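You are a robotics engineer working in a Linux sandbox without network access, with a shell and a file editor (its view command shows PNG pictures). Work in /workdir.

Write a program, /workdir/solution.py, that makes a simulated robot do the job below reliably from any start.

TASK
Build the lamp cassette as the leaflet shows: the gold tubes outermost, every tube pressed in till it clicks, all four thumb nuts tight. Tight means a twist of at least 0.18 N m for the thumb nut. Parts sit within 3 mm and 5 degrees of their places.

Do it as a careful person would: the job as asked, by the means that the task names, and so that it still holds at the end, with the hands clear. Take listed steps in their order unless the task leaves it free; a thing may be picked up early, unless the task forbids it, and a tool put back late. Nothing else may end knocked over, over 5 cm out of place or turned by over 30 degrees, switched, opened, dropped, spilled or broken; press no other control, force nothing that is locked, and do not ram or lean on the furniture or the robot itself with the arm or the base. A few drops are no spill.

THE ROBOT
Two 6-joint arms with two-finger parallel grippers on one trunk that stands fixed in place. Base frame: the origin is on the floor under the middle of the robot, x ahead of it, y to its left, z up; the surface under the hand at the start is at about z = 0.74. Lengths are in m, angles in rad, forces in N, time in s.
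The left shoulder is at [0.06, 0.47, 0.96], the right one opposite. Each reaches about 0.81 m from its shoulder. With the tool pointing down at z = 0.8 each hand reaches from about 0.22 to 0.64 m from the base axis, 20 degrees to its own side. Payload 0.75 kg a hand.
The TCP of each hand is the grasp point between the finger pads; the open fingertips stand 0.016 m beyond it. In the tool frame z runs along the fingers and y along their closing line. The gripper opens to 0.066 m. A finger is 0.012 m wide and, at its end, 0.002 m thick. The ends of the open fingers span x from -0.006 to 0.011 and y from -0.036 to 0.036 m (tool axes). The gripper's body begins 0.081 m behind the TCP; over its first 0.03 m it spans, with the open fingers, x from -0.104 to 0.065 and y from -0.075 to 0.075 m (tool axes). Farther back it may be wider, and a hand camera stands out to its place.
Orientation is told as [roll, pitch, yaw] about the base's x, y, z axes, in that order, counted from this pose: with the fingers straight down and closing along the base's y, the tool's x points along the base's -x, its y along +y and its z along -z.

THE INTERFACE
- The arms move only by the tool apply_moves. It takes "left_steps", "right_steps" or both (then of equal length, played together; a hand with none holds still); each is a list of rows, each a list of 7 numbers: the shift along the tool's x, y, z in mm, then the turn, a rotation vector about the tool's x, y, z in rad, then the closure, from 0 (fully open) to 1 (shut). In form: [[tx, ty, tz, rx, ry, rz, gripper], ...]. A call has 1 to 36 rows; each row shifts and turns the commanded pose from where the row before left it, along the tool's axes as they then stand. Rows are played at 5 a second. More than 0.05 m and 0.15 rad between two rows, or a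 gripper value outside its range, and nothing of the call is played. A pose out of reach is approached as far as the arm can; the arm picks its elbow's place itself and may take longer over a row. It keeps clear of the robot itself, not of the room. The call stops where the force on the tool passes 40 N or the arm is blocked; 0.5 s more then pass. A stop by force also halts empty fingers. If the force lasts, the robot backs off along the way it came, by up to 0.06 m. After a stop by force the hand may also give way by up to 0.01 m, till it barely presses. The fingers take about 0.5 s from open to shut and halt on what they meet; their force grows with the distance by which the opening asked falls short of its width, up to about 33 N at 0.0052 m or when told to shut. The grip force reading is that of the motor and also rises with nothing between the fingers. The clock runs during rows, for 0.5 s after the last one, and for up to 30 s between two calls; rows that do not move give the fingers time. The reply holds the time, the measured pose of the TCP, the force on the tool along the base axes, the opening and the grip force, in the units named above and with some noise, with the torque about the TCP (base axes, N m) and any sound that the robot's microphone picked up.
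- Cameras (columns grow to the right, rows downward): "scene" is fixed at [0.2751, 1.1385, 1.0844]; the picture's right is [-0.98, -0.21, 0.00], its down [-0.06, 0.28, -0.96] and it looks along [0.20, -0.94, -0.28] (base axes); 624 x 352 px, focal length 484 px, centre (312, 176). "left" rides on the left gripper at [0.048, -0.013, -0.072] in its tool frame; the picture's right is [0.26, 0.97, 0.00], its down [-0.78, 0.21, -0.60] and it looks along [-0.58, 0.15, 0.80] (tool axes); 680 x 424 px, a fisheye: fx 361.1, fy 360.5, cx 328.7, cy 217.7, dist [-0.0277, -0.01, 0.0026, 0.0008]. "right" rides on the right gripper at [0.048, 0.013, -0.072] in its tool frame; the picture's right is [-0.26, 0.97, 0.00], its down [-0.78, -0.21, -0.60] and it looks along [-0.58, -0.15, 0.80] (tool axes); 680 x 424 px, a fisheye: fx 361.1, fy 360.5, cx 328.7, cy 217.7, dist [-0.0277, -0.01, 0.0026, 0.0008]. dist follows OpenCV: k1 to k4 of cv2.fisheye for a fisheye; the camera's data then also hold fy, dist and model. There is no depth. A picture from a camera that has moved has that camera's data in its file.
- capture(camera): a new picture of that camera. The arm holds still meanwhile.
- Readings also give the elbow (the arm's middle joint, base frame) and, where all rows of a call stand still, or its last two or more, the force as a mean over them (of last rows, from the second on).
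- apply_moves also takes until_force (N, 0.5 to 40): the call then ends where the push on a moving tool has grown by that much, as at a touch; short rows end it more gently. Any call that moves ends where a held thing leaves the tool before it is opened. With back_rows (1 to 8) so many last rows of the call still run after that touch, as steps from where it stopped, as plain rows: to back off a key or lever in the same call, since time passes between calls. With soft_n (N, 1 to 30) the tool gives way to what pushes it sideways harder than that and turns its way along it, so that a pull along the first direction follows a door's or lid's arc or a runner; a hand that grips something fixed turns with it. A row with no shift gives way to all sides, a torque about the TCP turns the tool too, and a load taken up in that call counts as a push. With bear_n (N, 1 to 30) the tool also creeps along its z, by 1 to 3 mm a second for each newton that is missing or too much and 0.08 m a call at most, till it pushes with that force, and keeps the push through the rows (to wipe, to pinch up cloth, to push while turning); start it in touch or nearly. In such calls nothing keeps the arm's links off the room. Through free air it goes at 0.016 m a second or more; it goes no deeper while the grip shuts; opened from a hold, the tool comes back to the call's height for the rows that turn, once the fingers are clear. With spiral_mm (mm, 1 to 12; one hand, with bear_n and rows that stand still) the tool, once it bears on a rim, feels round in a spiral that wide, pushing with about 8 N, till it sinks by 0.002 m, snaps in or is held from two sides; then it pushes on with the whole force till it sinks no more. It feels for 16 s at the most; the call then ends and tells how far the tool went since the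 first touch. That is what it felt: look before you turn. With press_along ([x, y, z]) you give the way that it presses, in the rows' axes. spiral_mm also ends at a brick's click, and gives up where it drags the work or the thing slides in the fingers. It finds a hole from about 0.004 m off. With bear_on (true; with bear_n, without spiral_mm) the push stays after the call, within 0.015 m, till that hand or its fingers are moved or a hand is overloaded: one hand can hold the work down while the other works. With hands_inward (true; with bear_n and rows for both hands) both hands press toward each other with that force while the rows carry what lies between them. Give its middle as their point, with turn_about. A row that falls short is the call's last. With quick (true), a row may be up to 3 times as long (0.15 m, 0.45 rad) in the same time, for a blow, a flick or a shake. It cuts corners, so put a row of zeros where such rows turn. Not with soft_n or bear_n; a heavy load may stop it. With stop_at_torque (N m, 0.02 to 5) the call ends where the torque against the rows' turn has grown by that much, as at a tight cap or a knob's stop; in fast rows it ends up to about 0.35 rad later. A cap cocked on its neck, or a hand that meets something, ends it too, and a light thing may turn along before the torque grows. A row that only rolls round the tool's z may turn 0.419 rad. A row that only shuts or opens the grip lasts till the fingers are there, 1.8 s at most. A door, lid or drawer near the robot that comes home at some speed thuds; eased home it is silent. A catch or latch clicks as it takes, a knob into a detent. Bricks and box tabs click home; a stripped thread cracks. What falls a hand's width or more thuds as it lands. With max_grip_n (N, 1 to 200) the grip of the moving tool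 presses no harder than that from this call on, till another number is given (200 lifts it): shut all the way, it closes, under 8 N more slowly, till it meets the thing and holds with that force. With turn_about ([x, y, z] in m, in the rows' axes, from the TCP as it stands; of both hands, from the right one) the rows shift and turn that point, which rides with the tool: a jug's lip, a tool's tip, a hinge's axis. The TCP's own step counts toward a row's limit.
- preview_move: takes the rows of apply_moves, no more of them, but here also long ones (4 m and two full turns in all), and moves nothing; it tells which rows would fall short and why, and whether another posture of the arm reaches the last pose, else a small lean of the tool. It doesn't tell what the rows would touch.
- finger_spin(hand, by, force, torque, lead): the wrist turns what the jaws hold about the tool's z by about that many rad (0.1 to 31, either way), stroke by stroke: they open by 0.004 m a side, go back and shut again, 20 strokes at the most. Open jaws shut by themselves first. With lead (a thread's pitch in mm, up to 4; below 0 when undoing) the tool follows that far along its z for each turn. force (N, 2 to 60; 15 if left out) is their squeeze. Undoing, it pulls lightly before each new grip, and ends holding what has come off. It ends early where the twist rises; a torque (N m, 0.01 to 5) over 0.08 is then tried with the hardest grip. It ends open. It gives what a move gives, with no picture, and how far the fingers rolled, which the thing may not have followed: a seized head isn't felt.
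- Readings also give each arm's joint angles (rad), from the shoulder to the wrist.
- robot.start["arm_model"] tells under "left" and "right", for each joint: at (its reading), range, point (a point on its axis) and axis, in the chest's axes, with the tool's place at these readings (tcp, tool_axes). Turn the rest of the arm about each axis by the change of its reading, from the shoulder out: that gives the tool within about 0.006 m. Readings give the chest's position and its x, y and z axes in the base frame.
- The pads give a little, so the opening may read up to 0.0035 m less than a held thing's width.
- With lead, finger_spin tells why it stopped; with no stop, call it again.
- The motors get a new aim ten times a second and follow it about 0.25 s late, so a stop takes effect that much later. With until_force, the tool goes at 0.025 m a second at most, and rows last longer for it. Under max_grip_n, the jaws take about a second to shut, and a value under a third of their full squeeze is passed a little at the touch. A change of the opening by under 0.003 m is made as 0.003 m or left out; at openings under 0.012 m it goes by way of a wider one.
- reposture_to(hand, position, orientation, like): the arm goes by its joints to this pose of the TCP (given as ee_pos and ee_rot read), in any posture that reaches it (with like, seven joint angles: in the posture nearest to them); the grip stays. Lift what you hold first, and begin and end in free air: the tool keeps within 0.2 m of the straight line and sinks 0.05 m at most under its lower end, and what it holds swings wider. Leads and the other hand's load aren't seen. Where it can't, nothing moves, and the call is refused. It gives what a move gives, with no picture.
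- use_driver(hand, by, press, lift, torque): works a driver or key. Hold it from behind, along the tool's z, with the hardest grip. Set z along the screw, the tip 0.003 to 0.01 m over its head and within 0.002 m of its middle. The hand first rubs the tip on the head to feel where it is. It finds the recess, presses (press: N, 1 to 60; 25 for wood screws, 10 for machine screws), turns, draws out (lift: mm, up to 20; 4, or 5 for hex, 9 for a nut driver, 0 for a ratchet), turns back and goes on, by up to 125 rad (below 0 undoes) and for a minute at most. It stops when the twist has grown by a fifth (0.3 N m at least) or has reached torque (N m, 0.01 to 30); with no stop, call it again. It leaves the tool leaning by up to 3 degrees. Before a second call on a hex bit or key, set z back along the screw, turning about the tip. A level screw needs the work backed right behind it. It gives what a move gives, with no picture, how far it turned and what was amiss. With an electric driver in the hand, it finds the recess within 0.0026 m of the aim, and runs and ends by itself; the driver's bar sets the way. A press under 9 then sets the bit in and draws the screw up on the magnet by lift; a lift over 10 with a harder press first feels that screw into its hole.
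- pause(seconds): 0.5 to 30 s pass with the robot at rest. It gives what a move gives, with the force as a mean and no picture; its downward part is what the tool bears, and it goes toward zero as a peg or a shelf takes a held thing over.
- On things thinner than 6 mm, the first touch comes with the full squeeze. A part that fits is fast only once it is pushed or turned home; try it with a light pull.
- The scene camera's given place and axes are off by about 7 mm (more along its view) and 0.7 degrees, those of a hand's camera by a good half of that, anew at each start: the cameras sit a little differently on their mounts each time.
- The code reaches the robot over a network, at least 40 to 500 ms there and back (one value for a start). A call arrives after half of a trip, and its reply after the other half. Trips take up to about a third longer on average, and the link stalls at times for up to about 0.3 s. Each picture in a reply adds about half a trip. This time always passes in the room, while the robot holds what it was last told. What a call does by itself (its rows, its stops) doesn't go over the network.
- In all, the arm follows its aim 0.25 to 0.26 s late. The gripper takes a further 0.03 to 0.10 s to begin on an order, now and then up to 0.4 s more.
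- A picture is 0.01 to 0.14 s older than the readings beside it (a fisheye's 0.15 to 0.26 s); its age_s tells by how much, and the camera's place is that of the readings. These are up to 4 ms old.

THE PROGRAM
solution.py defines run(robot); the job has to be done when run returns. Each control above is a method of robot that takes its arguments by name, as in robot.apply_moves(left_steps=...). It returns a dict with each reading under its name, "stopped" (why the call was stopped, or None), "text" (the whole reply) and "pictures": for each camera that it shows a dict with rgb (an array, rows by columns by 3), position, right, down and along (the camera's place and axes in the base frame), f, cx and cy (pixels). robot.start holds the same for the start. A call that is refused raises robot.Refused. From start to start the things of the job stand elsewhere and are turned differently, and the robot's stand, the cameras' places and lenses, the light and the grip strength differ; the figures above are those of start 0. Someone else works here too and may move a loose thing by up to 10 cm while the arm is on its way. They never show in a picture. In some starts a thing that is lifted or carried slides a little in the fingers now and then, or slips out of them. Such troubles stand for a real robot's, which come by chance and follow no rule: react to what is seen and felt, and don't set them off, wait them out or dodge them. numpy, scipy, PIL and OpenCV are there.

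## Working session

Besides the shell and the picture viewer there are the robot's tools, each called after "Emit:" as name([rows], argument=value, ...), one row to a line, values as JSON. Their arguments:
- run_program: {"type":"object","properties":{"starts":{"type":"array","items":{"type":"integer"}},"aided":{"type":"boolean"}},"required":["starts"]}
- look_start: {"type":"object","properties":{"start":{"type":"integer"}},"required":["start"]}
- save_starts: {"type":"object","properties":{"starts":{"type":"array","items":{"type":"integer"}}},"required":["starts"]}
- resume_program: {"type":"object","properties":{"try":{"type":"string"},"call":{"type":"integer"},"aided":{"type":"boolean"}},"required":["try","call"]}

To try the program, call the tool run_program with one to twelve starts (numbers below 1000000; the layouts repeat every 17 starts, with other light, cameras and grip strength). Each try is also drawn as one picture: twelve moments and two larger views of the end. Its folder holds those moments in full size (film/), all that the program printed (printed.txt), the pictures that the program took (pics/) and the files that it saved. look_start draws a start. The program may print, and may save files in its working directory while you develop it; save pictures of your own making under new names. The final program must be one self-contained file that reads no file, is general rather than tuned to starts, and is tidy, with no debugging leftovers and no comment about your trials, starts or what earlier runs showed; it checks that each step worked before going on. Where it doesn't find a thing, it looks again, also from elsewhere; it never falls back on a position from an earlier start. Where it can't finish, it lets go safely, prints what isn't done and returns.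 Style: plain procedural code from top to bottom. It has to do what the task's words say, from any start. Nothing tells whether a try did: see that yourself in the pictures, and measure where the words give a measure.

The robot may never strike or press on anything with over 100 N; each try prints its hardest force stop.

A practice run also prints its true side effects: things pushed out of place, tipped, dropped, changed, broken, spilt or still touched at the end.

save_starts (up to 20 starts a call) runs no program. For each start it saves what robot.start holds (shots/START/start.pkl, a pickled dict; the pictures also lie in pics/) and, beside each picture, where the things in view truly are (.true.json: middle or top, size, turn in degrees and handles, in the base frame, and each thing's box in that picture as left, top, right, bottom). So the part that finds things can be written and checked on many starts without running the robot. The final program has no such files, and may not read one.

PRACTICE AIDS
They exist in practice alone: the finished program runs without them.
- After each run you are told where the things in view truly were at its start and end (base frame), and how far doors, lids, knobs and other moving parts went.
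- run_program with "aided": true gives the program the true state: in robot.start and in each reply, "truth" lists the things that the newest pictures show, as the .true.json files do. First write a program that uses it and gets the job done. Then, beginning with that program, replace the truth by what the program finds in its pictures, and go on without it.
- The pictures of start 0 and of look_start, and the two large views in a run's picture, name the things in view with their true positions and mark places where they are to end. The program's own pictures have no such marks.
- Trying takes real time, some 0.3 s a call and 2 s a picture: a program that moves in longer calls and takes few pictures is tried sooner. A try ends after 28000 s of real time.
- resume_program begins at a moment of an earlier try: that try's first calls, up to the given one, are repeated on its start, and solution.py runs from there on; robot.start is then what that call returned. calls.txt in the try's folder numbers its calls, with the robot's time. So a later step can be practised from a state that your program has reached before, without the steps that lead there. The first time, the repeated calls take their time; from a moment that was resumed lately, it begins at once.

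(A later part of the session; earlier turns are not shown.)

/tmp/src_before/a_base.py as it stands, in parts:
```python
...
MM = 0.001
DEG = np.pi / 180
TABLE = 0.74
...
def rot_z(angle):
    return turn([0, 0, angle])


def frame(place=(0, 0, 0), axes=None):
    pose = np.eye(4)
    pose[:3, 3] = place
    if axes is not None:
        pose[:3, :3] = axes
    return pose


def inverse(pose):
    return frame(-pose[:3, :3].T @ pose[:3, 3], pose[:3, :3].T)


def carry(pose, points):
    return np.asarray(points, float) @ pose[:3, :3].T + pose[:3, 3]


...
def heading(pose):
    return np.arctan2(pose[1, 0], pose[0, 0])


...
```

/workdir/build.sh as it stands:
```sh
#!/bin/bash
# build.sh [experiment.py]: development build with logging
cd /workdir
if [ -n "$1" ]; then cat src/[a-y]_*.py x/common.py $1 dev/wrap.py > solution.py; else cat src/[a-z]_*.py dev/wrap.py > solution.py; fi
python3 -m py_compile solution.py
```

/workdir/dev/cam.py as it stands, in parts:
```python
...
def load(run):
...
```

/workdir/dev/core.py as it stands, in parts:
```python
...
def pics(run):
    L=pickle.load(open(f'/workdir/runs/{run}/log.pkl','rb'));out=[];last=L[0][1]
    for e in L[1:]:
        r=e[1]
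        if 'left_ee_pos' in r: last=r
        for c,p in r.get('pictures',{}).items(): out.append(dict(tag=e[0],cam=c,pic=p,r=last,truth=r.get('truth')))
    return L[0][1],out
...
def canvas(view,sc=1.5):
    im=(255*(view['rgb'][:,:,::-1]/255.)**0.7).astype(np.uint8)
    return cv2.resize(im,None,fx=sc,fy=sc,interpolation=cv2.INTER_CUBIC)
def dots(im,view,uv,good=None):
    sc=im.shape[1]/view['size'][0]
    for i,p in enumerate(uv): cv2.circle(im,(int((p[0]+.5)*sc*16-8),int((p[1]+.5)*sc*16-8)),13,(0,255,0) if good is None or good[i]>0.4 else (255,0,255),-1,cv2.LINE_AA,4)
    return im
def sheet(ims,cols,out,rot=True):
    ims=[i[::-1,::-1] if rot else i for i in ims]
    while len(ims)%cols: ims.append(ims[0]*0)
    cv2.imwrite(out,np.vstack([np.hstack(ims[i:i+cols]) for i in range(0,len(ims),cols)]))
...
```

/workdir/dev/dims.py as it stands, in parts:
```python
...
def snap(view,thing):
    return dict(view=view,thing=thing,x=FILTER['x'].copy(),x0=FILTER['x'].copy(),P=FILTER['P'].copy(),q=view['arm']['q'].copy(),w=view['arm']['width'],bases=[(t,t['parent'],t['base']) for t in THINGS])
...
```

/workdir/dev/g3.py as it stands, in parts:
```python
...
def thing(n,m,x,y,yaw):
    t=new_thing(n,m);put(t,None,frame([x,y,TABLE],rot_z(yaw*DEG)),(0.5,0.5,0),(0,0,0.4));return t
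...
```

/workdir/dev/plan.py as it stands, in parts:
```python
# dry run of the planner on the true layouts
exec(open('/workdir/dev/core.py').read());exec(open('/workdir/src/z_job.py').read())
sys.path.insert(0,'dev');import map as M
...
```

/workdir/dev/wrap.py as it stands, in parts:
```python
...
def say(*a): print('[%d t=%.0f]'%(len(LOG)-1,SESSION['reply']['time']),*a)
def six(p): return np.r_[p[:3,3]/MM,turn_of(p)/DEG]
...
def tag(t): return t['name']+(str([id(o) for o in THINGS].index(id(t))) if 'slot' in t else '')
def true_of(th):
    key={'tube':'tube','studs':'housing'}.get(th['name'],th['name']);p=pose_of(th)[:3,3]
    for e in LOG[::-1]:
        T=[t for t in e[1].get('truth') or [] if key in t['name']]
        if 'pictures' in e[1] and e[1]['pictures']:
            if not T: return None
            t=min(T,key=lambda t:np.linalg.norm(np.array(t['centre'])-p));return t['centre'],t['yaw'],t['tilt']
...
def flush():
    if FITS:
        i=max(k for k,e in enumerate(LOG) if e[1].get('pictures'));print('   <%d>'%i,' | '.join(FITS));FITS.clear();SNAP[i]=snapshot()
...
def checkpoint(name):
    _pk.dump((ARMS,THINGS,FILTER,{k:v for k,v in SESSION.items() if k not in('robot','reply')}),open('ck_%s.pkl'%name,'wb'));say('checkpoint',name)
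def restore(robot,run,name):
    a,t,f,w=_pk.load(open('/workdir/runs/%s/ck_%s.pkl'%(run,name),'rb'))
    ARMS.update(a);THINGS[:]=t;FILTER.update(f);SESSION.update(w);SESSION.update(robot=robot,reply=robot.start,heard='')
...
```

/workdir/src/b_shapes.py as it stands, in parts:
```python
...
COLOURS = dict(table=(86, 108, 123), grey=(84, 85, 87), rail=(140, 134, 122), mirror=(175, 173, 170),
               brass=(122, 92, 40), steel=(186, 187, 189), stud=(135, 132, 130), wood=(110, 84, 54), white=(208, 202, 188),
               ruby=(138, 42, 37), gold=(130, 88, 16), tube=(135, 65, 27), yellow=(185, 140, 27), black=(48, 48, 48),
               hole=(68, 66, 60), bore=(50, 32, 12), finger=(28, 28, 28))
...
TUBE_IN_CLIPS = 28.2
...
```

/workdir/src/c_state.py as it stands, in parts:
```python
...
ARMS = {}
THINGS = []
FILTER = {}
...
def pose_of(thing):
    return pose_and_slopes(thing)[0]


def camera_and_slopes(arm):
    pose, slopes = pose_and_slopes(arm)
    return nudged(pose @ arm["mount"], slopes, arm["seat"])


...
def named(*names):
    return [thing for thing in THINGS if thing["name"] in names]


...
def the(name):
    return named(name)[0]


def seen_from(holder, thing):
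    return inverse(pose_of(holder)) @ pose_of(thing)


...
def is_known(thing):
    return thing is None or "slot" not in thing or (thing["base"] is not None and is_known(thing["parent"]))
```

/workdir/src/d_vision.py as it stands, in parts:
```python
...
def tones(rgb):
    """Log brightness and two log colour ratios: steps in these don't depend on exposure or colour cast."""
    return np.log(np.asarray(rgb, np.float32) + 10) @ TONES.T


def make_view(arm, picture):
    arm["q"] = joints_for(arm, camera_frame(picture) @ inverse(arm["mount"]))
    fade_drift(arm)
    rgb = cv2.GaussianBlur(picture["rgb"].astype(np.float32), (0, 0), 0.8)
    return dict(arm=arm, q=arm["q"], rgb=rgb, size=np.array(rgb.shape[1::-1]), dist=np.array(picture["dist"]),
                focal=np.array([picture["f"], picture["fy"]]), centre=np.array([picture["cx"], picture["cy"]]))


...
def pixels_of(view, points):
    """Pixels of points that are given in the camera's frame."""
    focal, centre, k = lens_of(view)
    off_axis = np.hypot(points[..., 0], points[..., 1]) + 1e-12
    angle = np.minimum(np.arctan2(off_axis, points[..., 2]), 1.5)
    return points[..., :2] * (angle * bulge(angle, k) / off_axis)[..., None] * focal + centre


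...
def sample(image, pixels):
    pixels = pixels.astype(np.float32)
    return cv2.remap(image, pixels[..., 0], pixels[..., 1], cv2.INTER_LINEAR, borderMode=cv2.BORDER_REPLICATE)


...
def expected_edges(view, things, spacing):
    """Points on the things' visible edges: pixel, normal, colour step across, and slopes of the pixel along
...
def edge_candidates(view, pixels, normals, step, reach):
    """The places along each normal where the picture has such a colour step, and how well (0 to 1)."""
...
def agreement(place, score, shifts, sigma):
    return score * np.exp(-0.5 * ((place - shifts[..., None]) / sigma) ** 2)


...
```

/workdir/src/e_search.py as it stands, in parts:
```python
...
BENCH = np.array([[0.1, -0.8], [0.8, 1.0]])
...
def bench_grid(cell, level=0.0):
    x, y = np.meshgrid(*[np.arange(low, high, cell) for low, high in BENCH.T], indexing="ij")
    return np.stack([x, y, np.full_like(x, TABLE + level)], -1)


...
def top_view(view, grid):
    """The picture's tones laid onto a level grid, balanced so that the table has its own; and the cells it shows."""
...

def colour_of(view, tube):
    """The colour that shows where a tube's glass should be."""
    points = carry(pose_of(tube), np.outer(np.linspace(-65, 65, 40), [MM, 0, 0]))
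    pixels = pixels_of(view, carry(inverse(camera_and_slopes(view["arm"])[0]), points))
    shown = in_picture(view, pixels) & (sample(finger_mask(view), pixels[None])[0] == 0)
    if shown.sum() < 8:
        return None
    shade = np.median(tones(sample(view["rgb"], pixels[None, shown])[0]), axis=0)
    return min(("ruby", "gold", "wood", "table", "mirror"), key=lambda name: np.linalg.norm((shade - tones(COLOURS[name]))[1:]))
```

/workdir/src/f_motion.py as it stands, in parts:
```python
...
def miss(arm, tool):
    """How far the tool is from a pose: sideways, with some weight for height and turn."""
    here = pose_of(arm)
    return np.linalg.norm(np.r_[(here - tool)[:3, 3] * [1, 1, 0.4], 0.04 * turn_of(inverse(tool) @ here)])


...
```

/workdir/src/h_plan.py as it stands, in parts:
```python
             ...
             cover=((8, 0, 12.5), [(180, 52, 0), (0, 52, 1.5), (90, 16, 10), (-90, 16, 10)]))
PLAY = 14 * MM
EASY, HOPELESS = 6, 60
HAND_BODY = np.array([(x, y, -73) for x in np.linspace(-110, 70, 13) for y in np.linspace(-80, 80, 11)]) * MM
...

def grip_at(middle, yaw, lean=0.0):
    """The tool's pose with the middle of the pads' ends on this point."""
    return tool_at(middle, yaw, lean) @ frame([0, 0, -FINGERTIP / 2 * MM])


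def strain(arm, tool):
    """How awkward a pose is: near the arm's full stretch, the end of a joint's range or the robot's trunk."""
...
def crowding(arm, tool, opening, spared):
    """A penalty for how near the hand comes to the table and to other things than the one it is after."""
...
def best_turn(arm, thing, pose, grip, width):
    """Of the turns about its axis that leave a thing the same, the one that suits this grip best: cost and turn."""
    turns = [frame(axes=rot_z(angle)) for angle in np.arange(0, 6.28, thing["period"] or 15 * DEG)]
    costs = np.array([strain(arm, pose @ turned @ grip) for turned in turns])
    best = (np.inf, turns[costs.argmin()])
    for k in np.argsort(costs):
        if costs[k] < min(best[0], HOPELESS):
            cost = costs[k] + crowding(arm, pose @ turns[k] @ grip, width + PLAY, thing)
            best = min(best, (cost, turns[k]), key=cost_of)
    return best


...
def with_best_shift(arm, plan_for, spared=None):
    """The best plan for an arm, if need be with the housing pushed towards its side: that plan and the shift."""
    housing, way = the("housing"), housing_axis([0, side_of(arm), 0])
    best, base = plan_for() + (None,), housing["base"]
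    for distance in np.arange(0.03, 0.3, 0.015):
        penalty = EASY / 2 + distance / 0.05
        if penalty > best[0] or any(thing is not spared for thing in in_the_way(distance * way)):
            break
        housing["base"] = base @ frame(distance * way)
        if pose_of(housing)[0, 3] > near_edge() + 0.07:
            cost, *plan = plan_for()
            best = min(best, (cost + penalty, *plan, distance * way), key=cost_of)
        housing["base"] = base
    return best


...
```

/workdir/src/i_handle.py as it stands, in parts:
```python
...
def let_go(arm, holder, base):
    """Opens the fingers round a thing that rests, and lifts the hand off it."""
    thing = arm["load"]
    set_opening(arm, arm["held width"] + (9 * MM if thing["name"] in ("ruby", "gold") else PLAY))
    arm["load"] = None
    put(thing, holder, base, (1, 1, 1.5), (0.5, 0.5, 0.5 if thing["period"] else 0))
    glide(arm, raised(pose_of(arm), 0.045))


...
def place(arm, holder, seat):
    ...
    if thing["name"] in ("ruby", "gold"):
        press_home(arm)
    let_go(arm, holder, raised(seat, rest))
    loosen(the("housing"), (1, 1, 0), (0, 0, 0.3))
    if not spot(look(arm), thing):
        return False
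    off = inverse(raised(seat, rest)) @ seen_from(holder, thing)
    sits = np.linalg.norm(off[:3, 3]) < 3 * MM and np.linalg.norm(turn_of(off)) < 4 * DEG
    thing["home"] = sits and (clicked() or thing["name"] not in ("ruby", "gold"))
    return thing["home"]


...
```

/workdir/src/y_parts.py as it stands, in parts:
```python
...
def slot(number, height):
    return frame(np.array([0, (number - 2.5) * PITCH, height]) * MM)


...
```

```bash
cd /workdir; python3 - <<'EOF'
def sub(f,a,b,n=1):
    s=open(f).read();assert a in s,(f,a);open(f,'w').write(s.replace(a,b,n if n else -1))
sub('src/h_plan.py','PLAY = 14 * MM\nEASY, HOPELESS = 6, 60','TUBES = ("ruby", "gold")\nHOPELESS = 60')
sub('src/h_plan.py','def grip_at(','''def opening_for(thing, width):
    return width + (9.5 if thing["name"] in TUBES else 14) * MM


def grip_at(''')
sub('src/h_plan.py','width + PLAY','opening_for(thing, width)')
sub('src/h_plan.py','penalty = EASY / 2 + distance / 0.05','penalty = 8 + distance / 0.03')
sub('src/i_handle.py','width + PLAY','opening_for(thing, width)',0)
sub('src/i_handle.py','arm["held width"] + (9 * MM if thing["name"] in ("ruby", "gold") else PLAY)','opening_for(thing, arm["held width"])')
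sub('src/i_handle.py','in ("ruby", "gold")','in TUBES',0)
sub('src/z_job.py','not in ("ruby", "gold")','not in TUBES',0)
EOF
(python3 dev/plan.py 0 1 2 3 4 5 6 7 8 > /tmp/p1 2>&1 & python3 dev/plan.py 9 10 11 12 13 14 15 16 > /tmp/p2 2>&1; wait); cat /tmp/p1 /tmp/p2 | sed 's/rL:[01]\/[0-9]*\/11 //g; s/\[aside [^]]*\]\] //g'
cat > dev/trace.py <<'EOF'
import json as _json
STEP=[0];RESUME=None
if _os.path.exists('/workdir/dev/resume.json'): RESUME=_json.load(open('/workdir/dev/resume.json'))
def _top(f):
    def g(*a,**k):
        STEP[0]+=1
        if RESUME and STEP[0]<RESUME[1]: return
        flush();checkpoint(str(STEP[0]));say('=====',f.__name__,[x if isinstance(x,str) else tag(x) for x in a if not isinstance(x,np.ndarray)]);return f(*a,**k)
    return g
survey,bring_housing_near,sort_tubes,install,tighten_nut=map(_top,(survey,bring_housing_near,sort_tubes,install,tighten_nut))
_set_up=set_up
def set_up(robot):
    if RESUME: restore(robot,RESUME[0],str(RESUME[1]))
    else: _set_up(robot)
def _after(name,msg):
    f=globals()[name]
    def g(*a,**k):
        r=f(*a,**k);flush()
        try: m=msg(r,*a,**k)
        except Exception as e: m='trace error %r'%e
        if m: say(name,m)
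        return r
    globals()[name]=g
CUR={}
def _err(arm):
    th=arm['load']
    if th is None or 'seat' not in CUR: return ''
    e=inverse(CUR['seat'])@seen_from(CUR['holder'],th)
    if th['period']: e=e@frame(axes=rot_z(-round(heading(e)/th['period'])*th['period']))
    else: e=e@frame(axes=rot_z(-heading(e)))
    return 'err %s'%six(e)
_place=place
def place(arm,holder,seat):
    CUR.update(holder=holder,seat=seat);th=arm['load'];r=_place(arm,holder,seat);flush()
    say('place',tag(th),r,is_known(th) and is_known(holder) and (six(inverse(seat)@seen_from(holder,th))[:5],true_of(th)));CUR.clear();return r
_after('plan_part',lambda r,*a:'cost %.1f'%r[0]+(' %s %s lean %.0f width %.0f shift %s'%(r[4]['name'],tag(r[5]),-np.degrees(np.arcsin(r[1][2,0])),r[2]/MM,r[3]) if len(r)>1 and r[1] is not None else ''))
_after('plan_twist',lambda r,*a:'cost %.1f %s %s'%(r[0],r[1],r[2]['name']))
_after('take',lambda r,arm,th,g,w:'%s %s width %.1f in hand %s'%(tag(th),r,arm['width']/MM,six(seen_from(arm,th)@g) if r else ''))
_after('inspect_seat',lambda r,arm,h:'%s %s'%(r,_err(arm) if r else ''))
_after('shove',lambda r,arm,sh,**k:'%s -> %s true %s'%(sh,is_known(the('housing')) and (pose_of(the('housing'))[:2,3]/MM,heading(pose_of(the('housing')))/DEG),is_known(the('housing')) and true_of(the('housing'))))
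_after('sort_tubes',lambda r:str([t['name'] for t in named('ruby','gold')]))
_after('twists_on',lambda r,arm,n:'%.3f q %.2f'%(r,arm['q'][5]))
_after('tighten',lambda r,arm,n:'%s %s'%(r,is_known(n) and (seen_from(n['parent'],n)[:3,3]/MM,true_of(n))))
_after('forget',lambda r,th:tag(th))
_after('settle',lambda r,arm,tool,*a:'%s miss %.2f'%(r,miss(arm,tool)/MM) if miss(arm,tool)>1.6*MM or not r else '')
_sink=sink;_swing=swing;ZS=[]
def swing(arm,aim):
    r=_swing(arm,aim);ZS.append(pose_of(arm)[:3,3]/MM);return r
def sink(arm,depth,*a,**k):
    e0=_err(arm);ZS.clear();p=pose_of(arm)[:3,3]/MM;_sink(arm,depth,*a,**k)
    say('sink from',e0,'dz',np.round([z[2]-p[2] for z in ZS],1),'dxy',np.round([np.linalg.norm((z-p)[:2]) for z in ZS[:3]],1),'to',_err(arm))
EOF
./build.sh
```

```text
0: [shove l 126 -> [0.36 0.05]] gL:0/0/11 gL:9/20/11 gR:2/20/38 cL:2/-15/52 cR:0/5/52 nL:5/30/25 nL:0/0/25 nL:0/0/25 nL:0/0/25 TL:0 TL:0 TL:0 [shove l 75 -> [ 0.36 -0.02]] TR:0  3s
1: [shove l 126 -> [0.41 0.11]] gL:1/5/11 gL:23/-15/11 gR:13/15/11 [shove l 90 -> [0.4  0.02]] cL:0/0/52 cR:0/0/52 nL:0/5/25 nL:0/0/25 nL:2/20/25 nL:15/25/25 [shove r 90 -> [0.41 0.11]] TL:0 TL:0 TR:0 [shove l 105 -> [0.4 0. ]] TR:0  3s
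2: [shove l 73 -> [0.36 0.06]] gL:0/0/11 gL:1/10/11 gR:2/20/11 cL:0/0/52 cR:0/0/52 nL:0/0/25 nL:0/0/25 nL:0/5/25 nL:5/30/25 TL:0 TL:0 TR:0 TR:4  3s
3: [shove l 85 -> [0.38 0.1 ]] gL:0/0/11 gL:0/5/11 gR:9/35/11 cL:0/0/52 cR:1/5/52 nL:0/0/25 nL:0/0/25 nL:0/0/25 nL:31/40/25 TL:0 TL:0 TL:0 [shove l 75 -> [0.38 0.03]] TR:0  3s
4: [shove l 93 -> [0.41 0.17]] gL:0/5/11 gL:17/-10/11 gR:37/40/11 [shove l 90 -> [0.4  0.08]] cL:0/0/52 cR:1/0/52 nL:0/0/25 nL:0/0/25 nL:0/0/25 nL:4/30/25 TL:0 TL:0 TL:0 [shove l 45 -> [0.39 0.03]] TR:0  3s
5: [shove l 83 -> [0.36 0.04]] gL:0/0/11 gL:1/10/11 gR:1/15/11 cL:0/-5/52 cR:0/-5/52 nL:0/0/25 nL:0/0/25 nL:1/15/25 nL:7/35/25 TL:0 TL:0 TR:0 TR:4  3s
6: [shove l 105 -> [0.38 0.04]] gL:0/0/11 gL:8/20/11 gR:2/20/11 cL:0/0/52 cR:0/0/52 nL:0/0/25 nL:0/0/25 nL:0/5/25 nL:8/35/25 TL:0 TL:0 TR:0 TR:1  3s
7: [shove l 83 -> [0.36 0.1 ]] gL:0/0/11 gL:0/0/11 gR:8/35/11 cL:0/0/52 cR:0/5/52 nL:0/0/25 nL:0/0/25 nL:0/0/25 nL:3/25/25 TL:0 TL:0 TL:0 [shove l 75 -> [0.36 0.03]] TR:0  3s
8: [shove l 86 -> [0.36 0.08]] gL:0/0/11 gL:0/0/11 gR:5/30/11 cL:0/0/52 cR:2/0/52 nL:0/0/25 nL:0/0/25 nL:0/5/25 nL:3/20/25 TL:0 TL:0 TR:0 [shove l 75 -> [0.37 0.01]] TR:0  3s
9: [shove l 122 -> [0.39 0.1 ]] gL:1/10/11 gL:1/5/11 gR:12/5/11 [shove l 120 -> [ 0.39 -0.02]] cR:12/35/52 cL:0/0/52 nL:14/20/25 [shove r 135 -> [0.39 0.12]] nL:0/0/25 nL:0/0/25 nL:0/0/25 TL:0 TL:0 TL:0 [shove l 195 -> [ 0.39 -0.08]] TR:0  5s
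10: [shove l 76 -> [0.41 0.1 ]] gL:6/0/11 FAIL a gold part or its seat is out of reach 0s
11: [shove l 124 -> [0.37 0.08]] gL:0/5/11 gL:1/5/11 gR:3/25/38 cL:2/-15/52 cR:11/0/52 [shove l 75 -> [0.34 0.01]] nL:10/40/25 nL:1/10/25 nL:0/0/25 nL:0/0/25 TL:0 [shove r 75 -> [0.37 0.08]] TL:0 TL:3 [shove l 45 -> [0.35 0.04]] TR:0  4s
12: [shove l 111 -> [0.41 0.15]] gL:1/5/11 gL:25/10/11 gR:26/35/38 [shove l 135 -> [0.44 0.02]] cL:0/0/52 cR:1/5/52 nL:0/0/25 nL:0/0/25 nL:6/35/25 nL:14/10/25 [shove r 165 -> [0.41 0.18]] TL:0 TL:0 TL:0 [shove l 300 -> [ 0.46 -0.11]] TR:7  4s
13: [shove l 122 -> [0.36 0.02]] gL:0/0/11 gL:3/15/11 gR:1/10/11 cL:0/0/52 cR:0/0/52 nL:0/0/25 nL:0/0/25 nL:2/20/25 nL:10/40/25 TL:0 TL:0 TR:0 TR:0  3s
14: [shove l 101 -> [0.42 0.09]] gL:5/-15/11 gL:17/-15/11 gR:12/5/11 [shove l 120 -> [ 0.41 -0.03]] cL:14/-15/52 [shove r 135 -> [0.42 0.1 ]] cR:15/20/52 [shove l 60 -> [0.41 0.04]] nL:14/25/25 [shove r 75 -> [0.42 0.12]] nL:0/0/25 nL:0/0/25 nL:0/0/25 TL:0 TL:0 TL:0 [shove l 210 -> [ 0.41 -0.09]] TR:0  5s
15: [shove l 35 -> [0.36 0.15]] gL:0/0/11 gL:0/0/11 gR:13/5/11 [shove l 150 -> [0.36 0.  ]] cL:9/30/52 cR:0/0/52 nL:12/40/25 nL:1/-10/25 nL:0/0/25 nL:1/-10/25 TL:0 TL:5 TR:0 TR:4  5s
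16: [shove l 39 -> [0.36 0.07]] gL:1/-15/11 gL:0/0/11 gR:4/25/38 cL:2/10/52 cR:5/20/52 nL:3/25/25 nL:0/0/25 nL:0/0/25 nL:0/0/25 TL:0 TL:0 TL:0 [shove l 90 -> [ 0.36 -0.02]] TR:0  3s
```

Emit:
run_program(starts=[16], aided=true)

```text
start 16: the program ran to its end; ended at 533 s after 349 calls; force stops 0; side effects: none; picture: runs/033_start16/film.png
truly, at the start (base frame, m): cassette housing middle [0.399, 0.074, 0.771], turned -1.0 degrees; wire guard middle [0.446, -0.159, 0.753], turned -83.0 degrees; end cover middle [0.454, 0.577, 0.75], turned 7.0 degrees; end cover middle [0.43, -0.389, 0.75], turned -128.0 degrees; gold quartz tube middle [0.379, 0.324, 0.761], turned -96.0 degrees; ruby quartz tube middle [0.345, 0.327, 0.761], turned -96.0 degrees; ruby quartz tube middle [0.413, 0.321, 0.761], turned -96.0 degrees; ruby quartz tube middle [0.514, 0.311, 0.761], turned -96.0 degrees; ruby quartz tube middle [0.447, 0.318, 0.761], turned -96.0 degrees; gold quartz tube middle [0.481, 0.314, 0.761], turned -96.0 degrees; thumb nut middle [0.266, 0.442, 0.749], turned -104.0 degrees; thumb nut middle [0.376, 0.578, 0.749], turned -103.0 degrees; thumb nut middle [0.267, 0.494, 0.749], turned 154.0 degrees; thumb nut middle [0.247, 0.254, 0.749], turned 47.0 degrees; lamp cradle middle [0.431, 0.319, 0.749], turned -96.0 degrees; cassette leaflet middle [0.697, 0.222, 0.873], turned -87.0 degrees
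truly, at the end (base frame, m): cassette housing middle [0.372, 0.079, 0.771], turned -1.0 degrees; wire guard middle [0.446, -0.159, 0.753], turned -83.0 degrees; end cover middle [0.454, 0.577, 0.75], turned 7.0 degrees; end cover middle [0.43, -0.389, 0.75], turned -128.0 degrees; gold quartz tube middle [0.379, 0.324, 0.761], turned -96.0 degrees; ruby quartz tube middle [0.345, 0.327, 0.761], turned -96.0 degrees; ruby quartz tube middle [0.413, 0.321, 0.761], turned -96.0 degrees; ruby quartz tube middle [0.514, 0.311, 0.761], turned -96.0 degrees; ruby quartz tube middle [0.447, 0.318, 0.761], turned -96.0 degrees; gold quartz tube middle [0.481, 0.314, 0.761], turned -96.0 degrees; thumb nut middle [0.266, 0.442, 0.749], turned -104.0 degrees; thumb nut middle [0.376, 0.578, 0.749], turned -103.0 degrees; thumb nut middle [0.267, 0.494, 0.749], turned 154.0 degrees; thumb nut middle [0.247, 0.254, 0.749], turned 47.0 degrees; lamp cradle middle [0.431, 0.319, 0.749], turned -96.0 degrees
cover5 1.00 [-0.2 -0.2  0.1] | ruby11 0.87 [-0.1  0.3 -0. ]
   <310> housing0 0.86 [ 1.8 -0.8  1.9] | cradle1 0.80 [-0.  -0.6 -0.1] | guard2 0.97 [-0.3 -0.1  0.2] | nut8 None [0. 0. 0.] | nut9 0.49 [-0. -0. -0.] | nut10 0.64 [-0.1 -0.1  0.3] | nut10 0.65 [ 6.5 -1.   1.1] | ruby11 0.97 [-0.  -0.3 -0.1] | ruby13 0.86 [0.1 0.2 0. ]
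   <314> cover3 0.98 [ 0.6 -3.3  0.3] | nut7 0.99 [-0.3  0.6  0.1] | nut8 1.00 [-0.1 -0.3 -0. ] | nut9 1.00 [-0.1 -0.2 -0.1] | ruby13 0.55 [-1.8  1.4 -0.7]
   <317> cradle1 0.63 [-0.6  1.2 -0.7] | cover3 0.98 [-0.1 -0.4  0.9] | nut7 0.99 [-0.  -0.1  0.1] | nut8 0.98 [ 0.1  0.1 -0.1] | nut9 1.00 [ 0.  -0.1 -0.1] | nut10 1.00 [ 0.  -0.  -0.1] | ruby13 0.27 [-0.1  0.  -0. ]
   <320> cradle1 0.78 [-0.   0.4 -0.6] | cradle1 0.77 [ 0.7 -2.1 -1. ] | cradle1 0.16 [2.8 0.2 0.7] | cradle1 0.13 [ 3.3 -7.9  0.6] | nut8 0.96 [ 0.1 -0.2  0. ] | nut9 0.96 [ 0.1  0.  -0.1] | nut10 0.99 [0. 0. 0.] | ruby11 0.47 [-0.1  0.1 -0.4] | ruby13 0.54 [-0.3  0.1 -0.2]
   <323> cradle1 0.74 [-0.   0.3 -0.3] | cradle1 0.74 [ 2.1  1.2 -0.4] | cradle1 0.34 [ 2.  -2.4  0.5] | cover3 0.99 [-0.1  0.   0.2] | nut7 0.99 [ 0.  -0.1  0.1] | nut8 0.99 [ 0. -0. -0.] | nut9 0.97 [ 0.  0. -0.] | nut10 0.99 [-0.1  0.1  0.2] | ruby11 0.50 [ 0.   0.4 -0.2] | ruby13 0.46 [-0.9 -1.  -0.4]
   <326> housing0 0.95 [-0.7  0.3  0.1] | cradle1 0.70 [ 0.5  0.1 -0.3] | guard2 0.53 [-0.   0.   0.1] | guard2 0.53 [-6.4 -3.3 -1.1] | guard2 0.28 [5.6 6.9 1.1] | guard2 0.18 [-3.4 -0.2 -0.6] | guard2 0.10 [ 7.1 -9.6  1.3] | guard2 0.49 [12.2  8.7  2.2] | guard2 0.26 [15.7  0.   2.8] | guard2 0.11 [-4.6  8.6 -0.7] | guard2 0.09 [-7.6  0.6 -1.4] | cover3 0.98 [ 0.1 -0.   0. ] | nut7 0.86 [ 0.  -0.1  0.1] | nut8 1.00 [ 0. -0.  0.] | nut9 0.99 [ 0. -0. -0.] | nut10 1.00 [0.  0.1 0. ] | ruby13 0.30 [-0.1  0.1 -0.1]
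   <329> housing0 0.97 [-0.4  0.9 -0.2] | cradle1 0.66 [ 0.2  0.1 -0.4] | cover3 0.98 [ 0.2 -0.2  0.1] | nut7 0.81 [ 0.1 -0.1  0. ] | nut8 1.00 [-0.  -0.   0.1] | nut9 1.00 [ 0. -0. -0.] | nut10 1.00 [0.1 0.1 0. ] | ruby13 0.28 [-0.1  0.  -0.1]
   <336> cover5 0.94 [-2.1  0.9 -1.9]
   <339> cover5 1.00 [ 0.3 -1.4  0.1]
   <342> guard2 0.92 [ 0.3 -1.6  0.9] | cover5 1.00 [ 0.   0.1 -0. ]
   <345> housing0 0.75 [ 0.3 -1.2  1.2] | guard2 0.94 [ 0.3 -0.8  0. ]
The lamp cassette isn't finished: the ruby is nowhere to be seen
   <348> housing0 0.87 [ 1.1 -1.3  2.3] | guard2 0.96 [-0.1 -0.1 -0. ] | cover5 1.00 [-0.5 -0.4  0.1] | nut10 0.82 [0.  0.1 0.2]
calls 350 pictures 108 real 489 cpu 67
```

```bash
cd /workdir; awk '/===== bring/{p=1} p' runs/033_start16/printed.txt | cut -c1-260 | head -42; cat > dev/ov.py <<'EOF'
# ov.py run out idx... : overlay the logged estimates on logged pictures
exec(open('/workdir/dev/core.py').read())
run,out=sys.argv[1:3];idx=[int(a) for a in sys.argv[3:]]
G=pickle.load(open(f'runs/{run}/log.pkl','rb'));S,a,t=pickle.load(open(f'runs/{run}/snap.pkl','rb'));ims=[];ARMS.update(a)
for i in idx:
    e=G[i];cam=e[2][1]['camera'];arm=ARMS[cam];s=S[i];arm['width']=s['width'][cam];n=len(s['x']);FILTER.update(x=s['x'].copy(),P=np.eye(n)*1e-9)
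    v=make_view(arm,e[1]['pictures'][cam]);FILTER['x']=s['x'].copy();THINGS[:]=t
    for th,(n,p) in zip(THINGS,s['T']): th.update(parent=None,base=p);FILTER['x'][th['slot']]=0
    im=canvas(v,float(os.environ.get('SC',1.25)))
    for th in THINGS:
        if os.environ.get('RAW') or th['base'] is None: continue
        try: px,nr,st,sl=expected_edges(v,[th],5)
        except Exception: continue
        if len(px): pl,sc=edge_candidates(v,px,nr,st,4);dots(im,v,px,agreement(pl,sc,np.zeros(len(px)),1.0).max(1))
    im=im[::-1,::-1].copy();cv2.putText(im,str(i),(5,20),0,0.7,(0,255,255),2);ims.append(im)
sheet(ims,min(len(ims),int(os.environ.get('COLS',2))),out,False)
EOF
```

```text
[38 t=58] ===== bring_housing_near []
   <43> housing0 0.77 [-2.3  1.6 -6.5]
   <51> housing0 0.79 [-1.5  3.2 -0.3]
   <59> housing0 0.81 [-0.3  2.2 -0. ]
   <62> housing0 0.94 [-1.4 -3.1  0.7] | cradle1 0.86 [-0.6  0.8 -1.4] | guard2 0.77 [-0.3  0.1 -0.3] | guard2 0.77 [-2.3  0.5 -0.5] | guard2 0.17 [-14.9  15.7  -2.7] | guard2 0.31 [ 5.2 13.   1. ] | guard2 0.38 [ 0.   0.2 -0.2] | guard2 0.14 [-3.6  3.4 -0.6] 
[62 t=97] shove [-0.03 -0.   -0.  ] -> (array([366.66,  80.21]), np.float64(-0.7920412394056764)) true ([0.372, 0.079, 0.771], -1.0, 0)
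[62 t=97] checkpoint 3
[62 t=97] ===== sort_tubes []
   <65> cradle1 0.86 [-1.1 -1.  -1.1] | cover3 1.00 [-0.2 -0.   0.3] | nut7 1.00 [-0.  0. -0.] | nut8 0.95 [-0.  -0.1 -0. ] | nut9 0.98 [-0.  -0.  -0.1] | nut10 1.00 [-0.1  0.   0. ]
   <68> cradle1 0.85 [0.1 0.2 0.1] | nut7 1.00 [ 0. -0.  0.] | nut8 0.96 [ 0.   0.1 -0.1] | nut9 0.97 [ 0.   0.  -0.1] | nut10 1.00 [0. 0. 0.]
   <71> cradle1 0.84 [ 0.2 -0.8 -0.3] | nut7 0.99 [ 0.1 -0.2  0.2] | nut8 0.96 [-0.  -0.1 -0. ] | nut9 1.00 [-0.1  0.  -0. ] | nut10 0.99 [0. 0. 0.]
   <74> housing0 0.94 [-0.8 -0.8  0.9] | cradle1 0.89 [ 0.2  0.6 -1.2] | cover3 1.00 [ 0.2  0.3 -0.5] | nut7 0.96 [ 0.   0.1 -0.1]
[74 t=110] forget tube11
[74 t=110] forget tube13
[74 t=110] forget tube14
[74 t=110] forget tube16
[74 t=110] sort_tubes ['ruby', 'gold', 'ruby', 'ruby', 'gold', 'ruby']
[74 t=110] checkpoint 4
[74 t=110] ===== install ['ruby', 'housing0']
   <77> cradle1 0.84 [-0.1 -0.7 -0.5] | cover3 1.00 [-0.1 -0.   0.3] | nut7 0.97 [-0.1  0.   0.1] | ruby11 0.85 [ 5.3 -1.5  0.9]
   <80> cradle1 0.79 [-0.3  0.3 -0.5] | cradle1 0.79 [ 0.4 -1.9 -0.7] | cradle1 0.20 [3.3 4.4 4.4] | cradle1 0.13 [ 0.2 11.   0.7] | cradle1 0.39 [ 1.8 -5.1 -0.3] | cover3 0.99 [-0.1 -0.1  0.3] | nut7 0.99 [-0.  0.  0.] | nut8 0.97 [-0. -0. -0.] | nut9 0.96 [-
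   <83> cradle1 0.71 [-0.1 -0.8 -1.3] | cover3 0.99 [ 0.5 -0.7  1.5] | nut7 1.00 [-0.   0.3 -0.1] | nut8 1.00 [ 0.1  0.2 -0.1] | ruby11 0.76 [ 0.2 -0.  -0. ]
   <86> cradle1 0.79 [-0.5  0.8 -0.6] | cover3 0.98 [-0.2 -0.5  0.7] | nut7 0.96 [-0.1 -0.1  0.1] | nut8 1.00 [ 0. -0. -0.] | nut9 1.00 [ 0.1  0.1 -0. ]
   <89> cradle1 0.78 [-0.8  0.4 -0.8] | cradle1 0.78 [ 0.6 -1.3 -0.9] | cradle1 0.20 [3.9 7.7 1.8] | nut7 0.99 [-0.1 -0.1  0.1] | nut8 0.98 [ 0.  -0.1 -0. ] | nut9 1.00 [-0.   0.1 -0. ] | nut10 1.00 [ 0.1  0.  -0. ] | ruby11 0.70 [ 0.  -0.1 -0. ]
   <92> cradle1 0.76 [ 0.1  0.8 -0.2] | cradle1 0.76 [ 0.7 -1.2 -0.3] | cradle1 0.39 [ 1.3 -4.7  0. ] | cradle1 0.17 [0.7 3.  1. ] | cradle1 0.17 [ 1.5 -8.4 -0.3] | cover3 1.00 [-0.2  0.   0.2] | nut7 0.98 [ 0.  0. -0.] | nut8 0.96 [ 0. -0. -0.] | nut9 0.97 [ 
   <95> housing0 0.95 [-0.5  1.1  0.4] | cradle1 0.73 [ 0.   0.1 -0.3] | cradle1 0.73 [ 0.  -2.1 -0.5] | cradle1 0.35 [-0.5 -5.6 -0.3] | guard2 0.76 [ 0.  -0.1 -0.3] | guard2 0.76 [-1.9 -0.4 -0.5] | guard2 0.16 [-15.9  12.7  -2.9] | guard2 0.29 [ 8.  14.8  1.5
   <98> housing0 0.96 [0.1 0.9 0.1] | cradle1 0.71 [ 0.  -0.1 -0.2] | cradle1 0.28 [-1.6 -5.8 -0.6] | guard2 0.74 [-0.  -0.1 -0.2] | guard2 0.75 [-1.9 -0.  -0.4] | guard2 0.20 [12.4  5.8  2.2] | guard2 0.19 [12.8  0.6  2.3] | guard2 0.51 [-8.1 -1.2 -1.5] | gua
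   <102> cover5 1.00 [-3.6  6.9 -4.5]
   <105> guard2 0.76 [-0.6 -1.7  1.5] | cover5 0.90 [ 0.8 -0.9  0.1]
   <108> cover5 1.00 [ 0.4 -1.9 -0.2]
   <111> guard2 0.92 [ 1.3 -1.6  1.2] | cover5 1.00 [-0.  -0.2 -0.2]
   <114> housing0 0.78 [ 1.6 -0.7  2.3] | housing0 0.24 [ 7.2 11.9  1.9] | cradle1 0.76 [ 0.1 -0.1  0.1] | guard2 0.97 [ 0.  -0.2 -0.3] | cover5 1.00 [0. 0. 0.] | ruby11 0.75 [0.1 0.  0.1] | ruby11 0.96 [12.9 -3.5  2.3]
   <117> housing0 0.88 [ 1.9 -0.8  1.8] | cradle1 0.81 [-0.1 -0.1  0.1] | guard2 0.98 [-0.3 -0.1 -0. ] | cover5 1.00 [-0.1 -0.   0.3] | nut8 None [0. 0. 0.] | nut9 0.70 [-0. -0.  0.] | nut10 0.82 [-0.1 -0.2  0.3] | ruby11 0.92 [ 1.4 -0.9  0.5] | ruby13 0.12 [ 
   <121> cover3 1.00 [ 1.9 -4.3  0.3] | nut7 1.00 [-0.4  0.4  0.2] | ruby11 0.50 [1.9 0.1 1.1]
   <124> cradle1 0.77 [-1.1  0.4 -0.4] | cover3 0.99 [ 0.4 -0.2  0.6] | nut7 0.93 [-0.1  0.1 -0. ]
   <127> cradle1 0.87 [-0.4  0.5 -0.9] | cover3 1.00 [0.2 0.1 0.1] | nut7 0.98 [-0.   0.1 -0.1] | ruby11 0.17 [-0.5  1.7 -0.1]
   <130> housing0 0.92 [-0.5  0.7  1.2] | cradle1 0.85 [-0.1  0.4 -0.9] | cover3 0.99 [ 0.1  0.1 -0.2] | nut7 0.94 [ 0.   0.  -0.1] | ruby11 0.64 [ 2.3 -2.2  0.6] | ruby11 0.83 [-10.6   1.5  -2. ]
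   <133> housing0 0.93 [0.2 0.5 0.9] | cradle1 0.80 [-0.3 -0.  -0. ] | guard2 0.81 [ 0.1 -0.1 -0.1] | cover3 1.00 [ 0.2 -0.  -0.1] | ruby11 0.90 [-1.6 -0.1 -0.4]
   <136> housing0 0.88 [ 0.8  1.  -0. ] | cradle1 0.74 [-0.  -0.1 -0. ] | cradle1 0.74 [-4.7 -4.2 -1.4] | guard2 0.80 [ 0.  -0.1 -0.1] | cover5 0.97 [-0.1  0.3  0.2] | nut10 1.00 [ 0. -0. -0.] | ruby11 0.42 [ 0.2 -0.   0.1] | ruby11 0.85 [-1.8 -7.7 -0.3]
   <143> guard2 0.68 [ 3.2  3.6 -2.7] | cover5 0.98 [-3.5  0.  -2. ]
   <146> guard2 0.92 [-0.9 -1.4 -0. ] | cover5 1.00 [ 0.5  0.  -0.3]
   <149> guard2 0.95 [ 0.7 -1.   0.8] | cover5 1.00 [-0.3 -0.1  0. ] | nut10 None [0. 0. 0.]
```

```bash
cd /workdir; python3 dev/ov.py 033_start16 v/a.png 65 43 51 62; cat > /tmp/c.py <<'EOF'
exec(open('/workdir/dev/core.py').read())
for s in [0,1,3,4,5,7,9,10,11,12,13,14]:
    pass
run='033_start16'
G=pickle.load(open(f'runs/{run}/log.pkl','rb'));S,a,t=pickle.load(open(f'runs/{run}/snap.pkl','rb'));ARMS.update(a)
for i in (13,65,68,71):
    e=G[i];cam=e[2][1]['camera'];arm=ARMS[cam];s=S[i];arm['width']=s['width'][cam];n=len(s['x']);FILTER.update(x=s['x'].copy(),P=np.eye(n)*1e-9)
    v=make_view(arm,e[1]['pictures'][cam]);FILTER['x']=s['x'].copy()
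    for n,p in s['T'][11:]:
        pts=carry(p,np.outer(np.linspace(-65,65,40),[MM,0,0]));px=pixels_of(v,carry(inverse(camera_and_slopes(arm)[0]),pts))
        c=np.median(sample(v['rgb'],px[None])[0],axis=0);print(c.round(),tones(c),end=' | ')
    print()
print({k:tones(COLOURS[k]) for k in ('ruby','gold','wood')})
EOF
python3 /tmp/c.py
```

```text
[138.  76.  73.] [2.77 0.38 0.25] | [229. 177.  59.] [2.99 0.17 0.9 ] | [146.  79.  76.] [2.8  0.4  0.25] | [149.  81.  78.] [2.81 0.39 0.25] | [234. 179.  57.] [2.99 0.18 0.94] | [159.  87.  84.] [2.85 0.39 0.25] | 
[143.  80.  77.] [2.8  0.37 0.24] | [228. 175.  58.] [2.98 0.18 0.91] | [148.  83.  80.] [2.82 0.37 0.24] | [149.  87.  84.] [2.84 0.35 0.22] | [241. 186.  59.] [3.01 0.17 0.93] | [160.  90.  88.] [2.87 0.37 0.23] | 
[130.  73.  70.] [2.75 0.36 0.24] | [212. 164.  54.] [2.94 0.17 0.9 ] | [137.  78.  75.] [2.78 0.36 0.23] | [141.  79.  76.] [2.79 0.37 0.24] | [227. 176.  58.] [2.98 0.17 0.9 ] | [149.  83.  81.] [2.82 0.37 0.24] | 
[140.  81.  78.] [2.8  0.35 0.23] | [227. 178.  61.] [2.99 0.16 0.88] | [148.  83.  80.] [2.82 0.37 0.24] | [148.  84.  81.] [2.82 0.36 0.23] | [232. 180.  58.] [2.99 0.17 0.92] | [153.  87.  85.] [2.85 0.36 0.23] | 
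{'ruby': array([2.56, 0.73, 0.5 ], dtype=float32), 'gold': array([2.56, 0.25, 1.2 ], dtype=float32), 'wood': array([2.7 , 0.17, 0.41], dtype=float32)}
```

View /workdir/v/a.png

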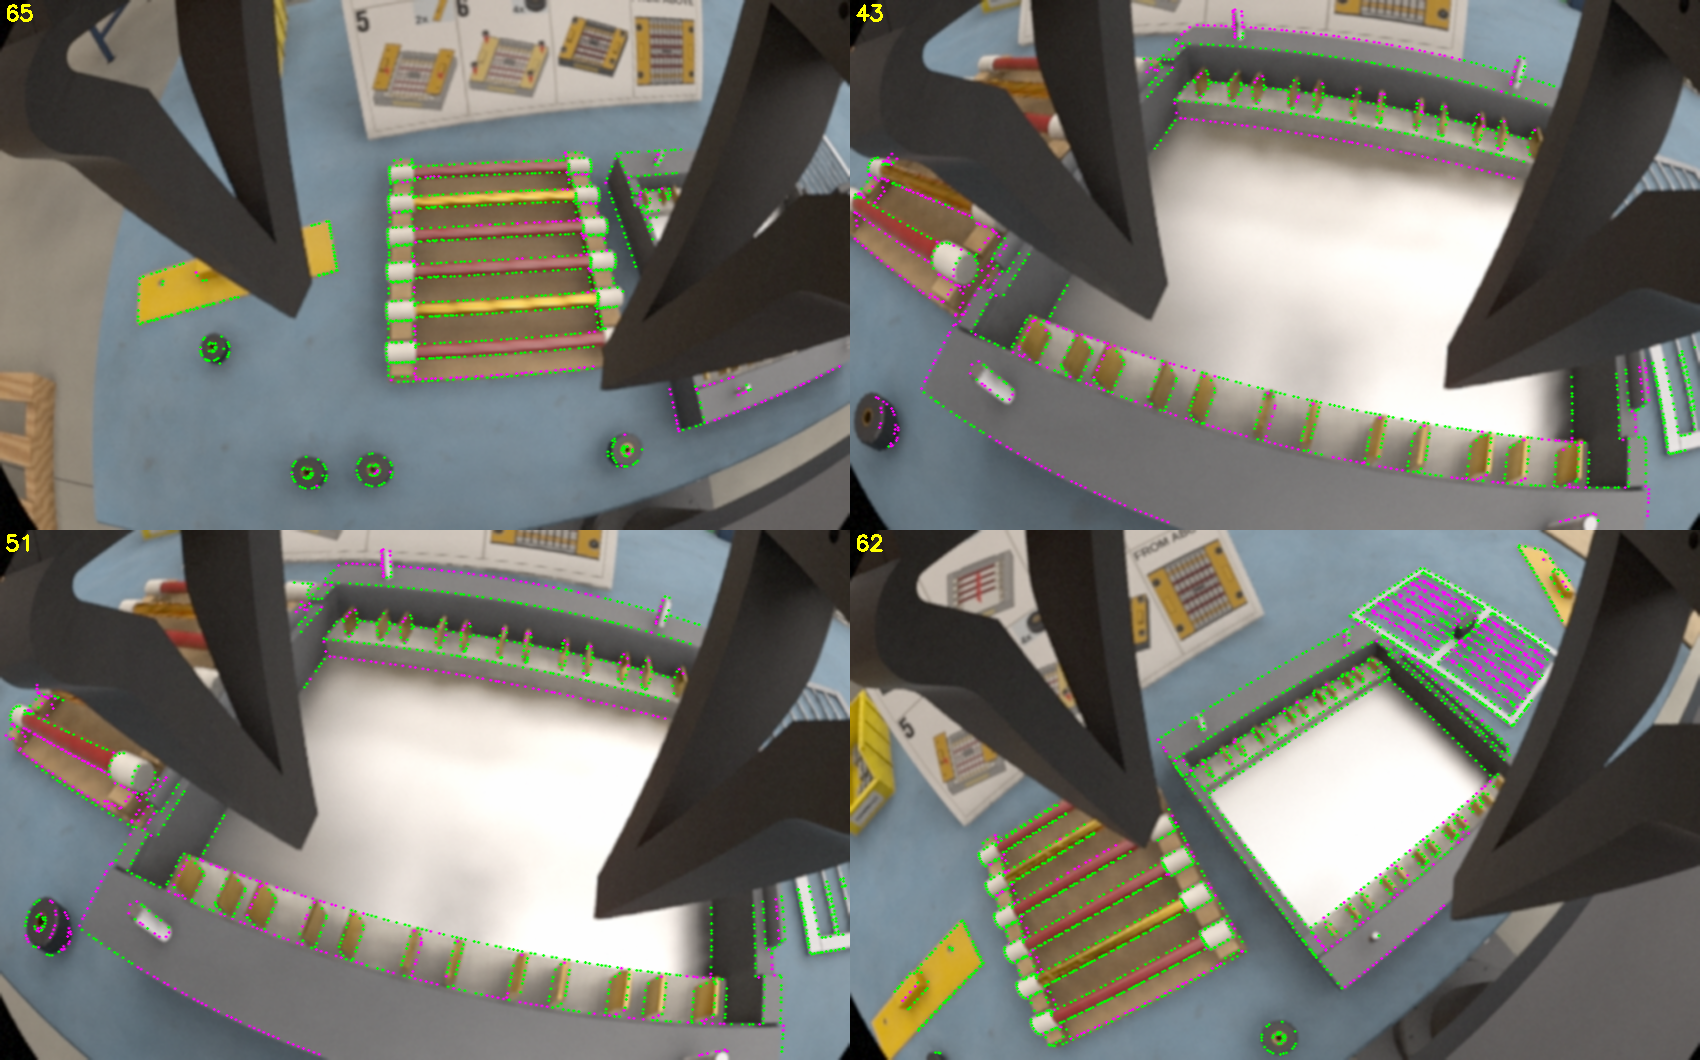

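```bash
cd /workdir; python3 - <<'EOF'
s=open('src/e_search.py').read()
s=s[:s.index('def colour_of(')]+'''def colour_of(view, tube):
    """The colour that shows where a tube's glass should be; gloss may make it paler."""
    pose, cell = pose_of(tube), 2 * MM
    shades, shown = top_view(view, bench_grid(cell, pose[2, 3] - TABLE))
    points = carry(pose, np.outer(np.linspace(-65, 65, 40), [MM, 0, 0]))[:, :2]
    cells = tuple(np.clip(np.int32((points - BENCH[0]) / cell + 0.5), 0, np.array(shown.shape) - 1).T)
    if shown[cells].sum() < 8:
        return None
    hue = np.median(shades[cells][shown[cells]], axis=0)[1:]
    return min((np.linalg.norm(hue - depth * tones(COLOURS[name])[1:]), name)
               for name in ("ruby", "gold", "wood") for depth in (0.5, 0.75, 1))[1]


'''
open('src/e_search.py','w').write(s)
EOF
./build.sh; cat > /tmp/d.py <<'EOF'
import sys;sys.argv=['x','10']
exec(open('/workdir/dev/plan.py').read())
L=ARMS['left'];th=[t for t in named('gold') if not t['home']][0];goal=pose_of(the('housing'))@slot(5,TUBE_IN_CLIPS);print(pose_of(th)[:3],goal[:3])
for lean in range(-20,41,10):
    g=grip_at([0,0,0],0,lean*DEG)
    print(lean,[ '%.0f+%.0f'%(strain(L,p@frame(axes=rot_z(a))@g),crowding(L,p@frame(axes=rot_z(a))@g,0.021,th)) for p in (pose_of(th),goal) for a in (0,np.pi)])
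EOF
python3 /tmp/d.py
```

```text
10: [shove l 76 -> [0.41 0.1 ]] rL:0/0/11 rL:0/0/11 rL:0/0/11 rL:0/5/11 gL:6/0/11 FAIL a gold part or its seat is out of reach 0s
[[-0.22  0.97  0.    0.64]
 [-0.97 -0.22  0.    0.34]
 [ 0.    0.    1.    0.76]] [[ 0.02  1.    0.    0.49]
 [-1.    0.02  0.    0.1 ]
 [ 0.    0.    1.    0.77]]
-20 ['101+0', '113+0', '376+4', '0+4']
-10 ['72+0', '77+0', '77+0', '1+0']
0 ['66+0', '65+0', '12+0', '12+0']
10 ['77+0', '72+0', '1+0', '78+0']
20 ['113+0', '101+0', '0+2', '377+2']
30 ['176+0', '161+0', '0+9', '961+9']
40 ['267+0', '241+0', '0+240', '1803+240']
```

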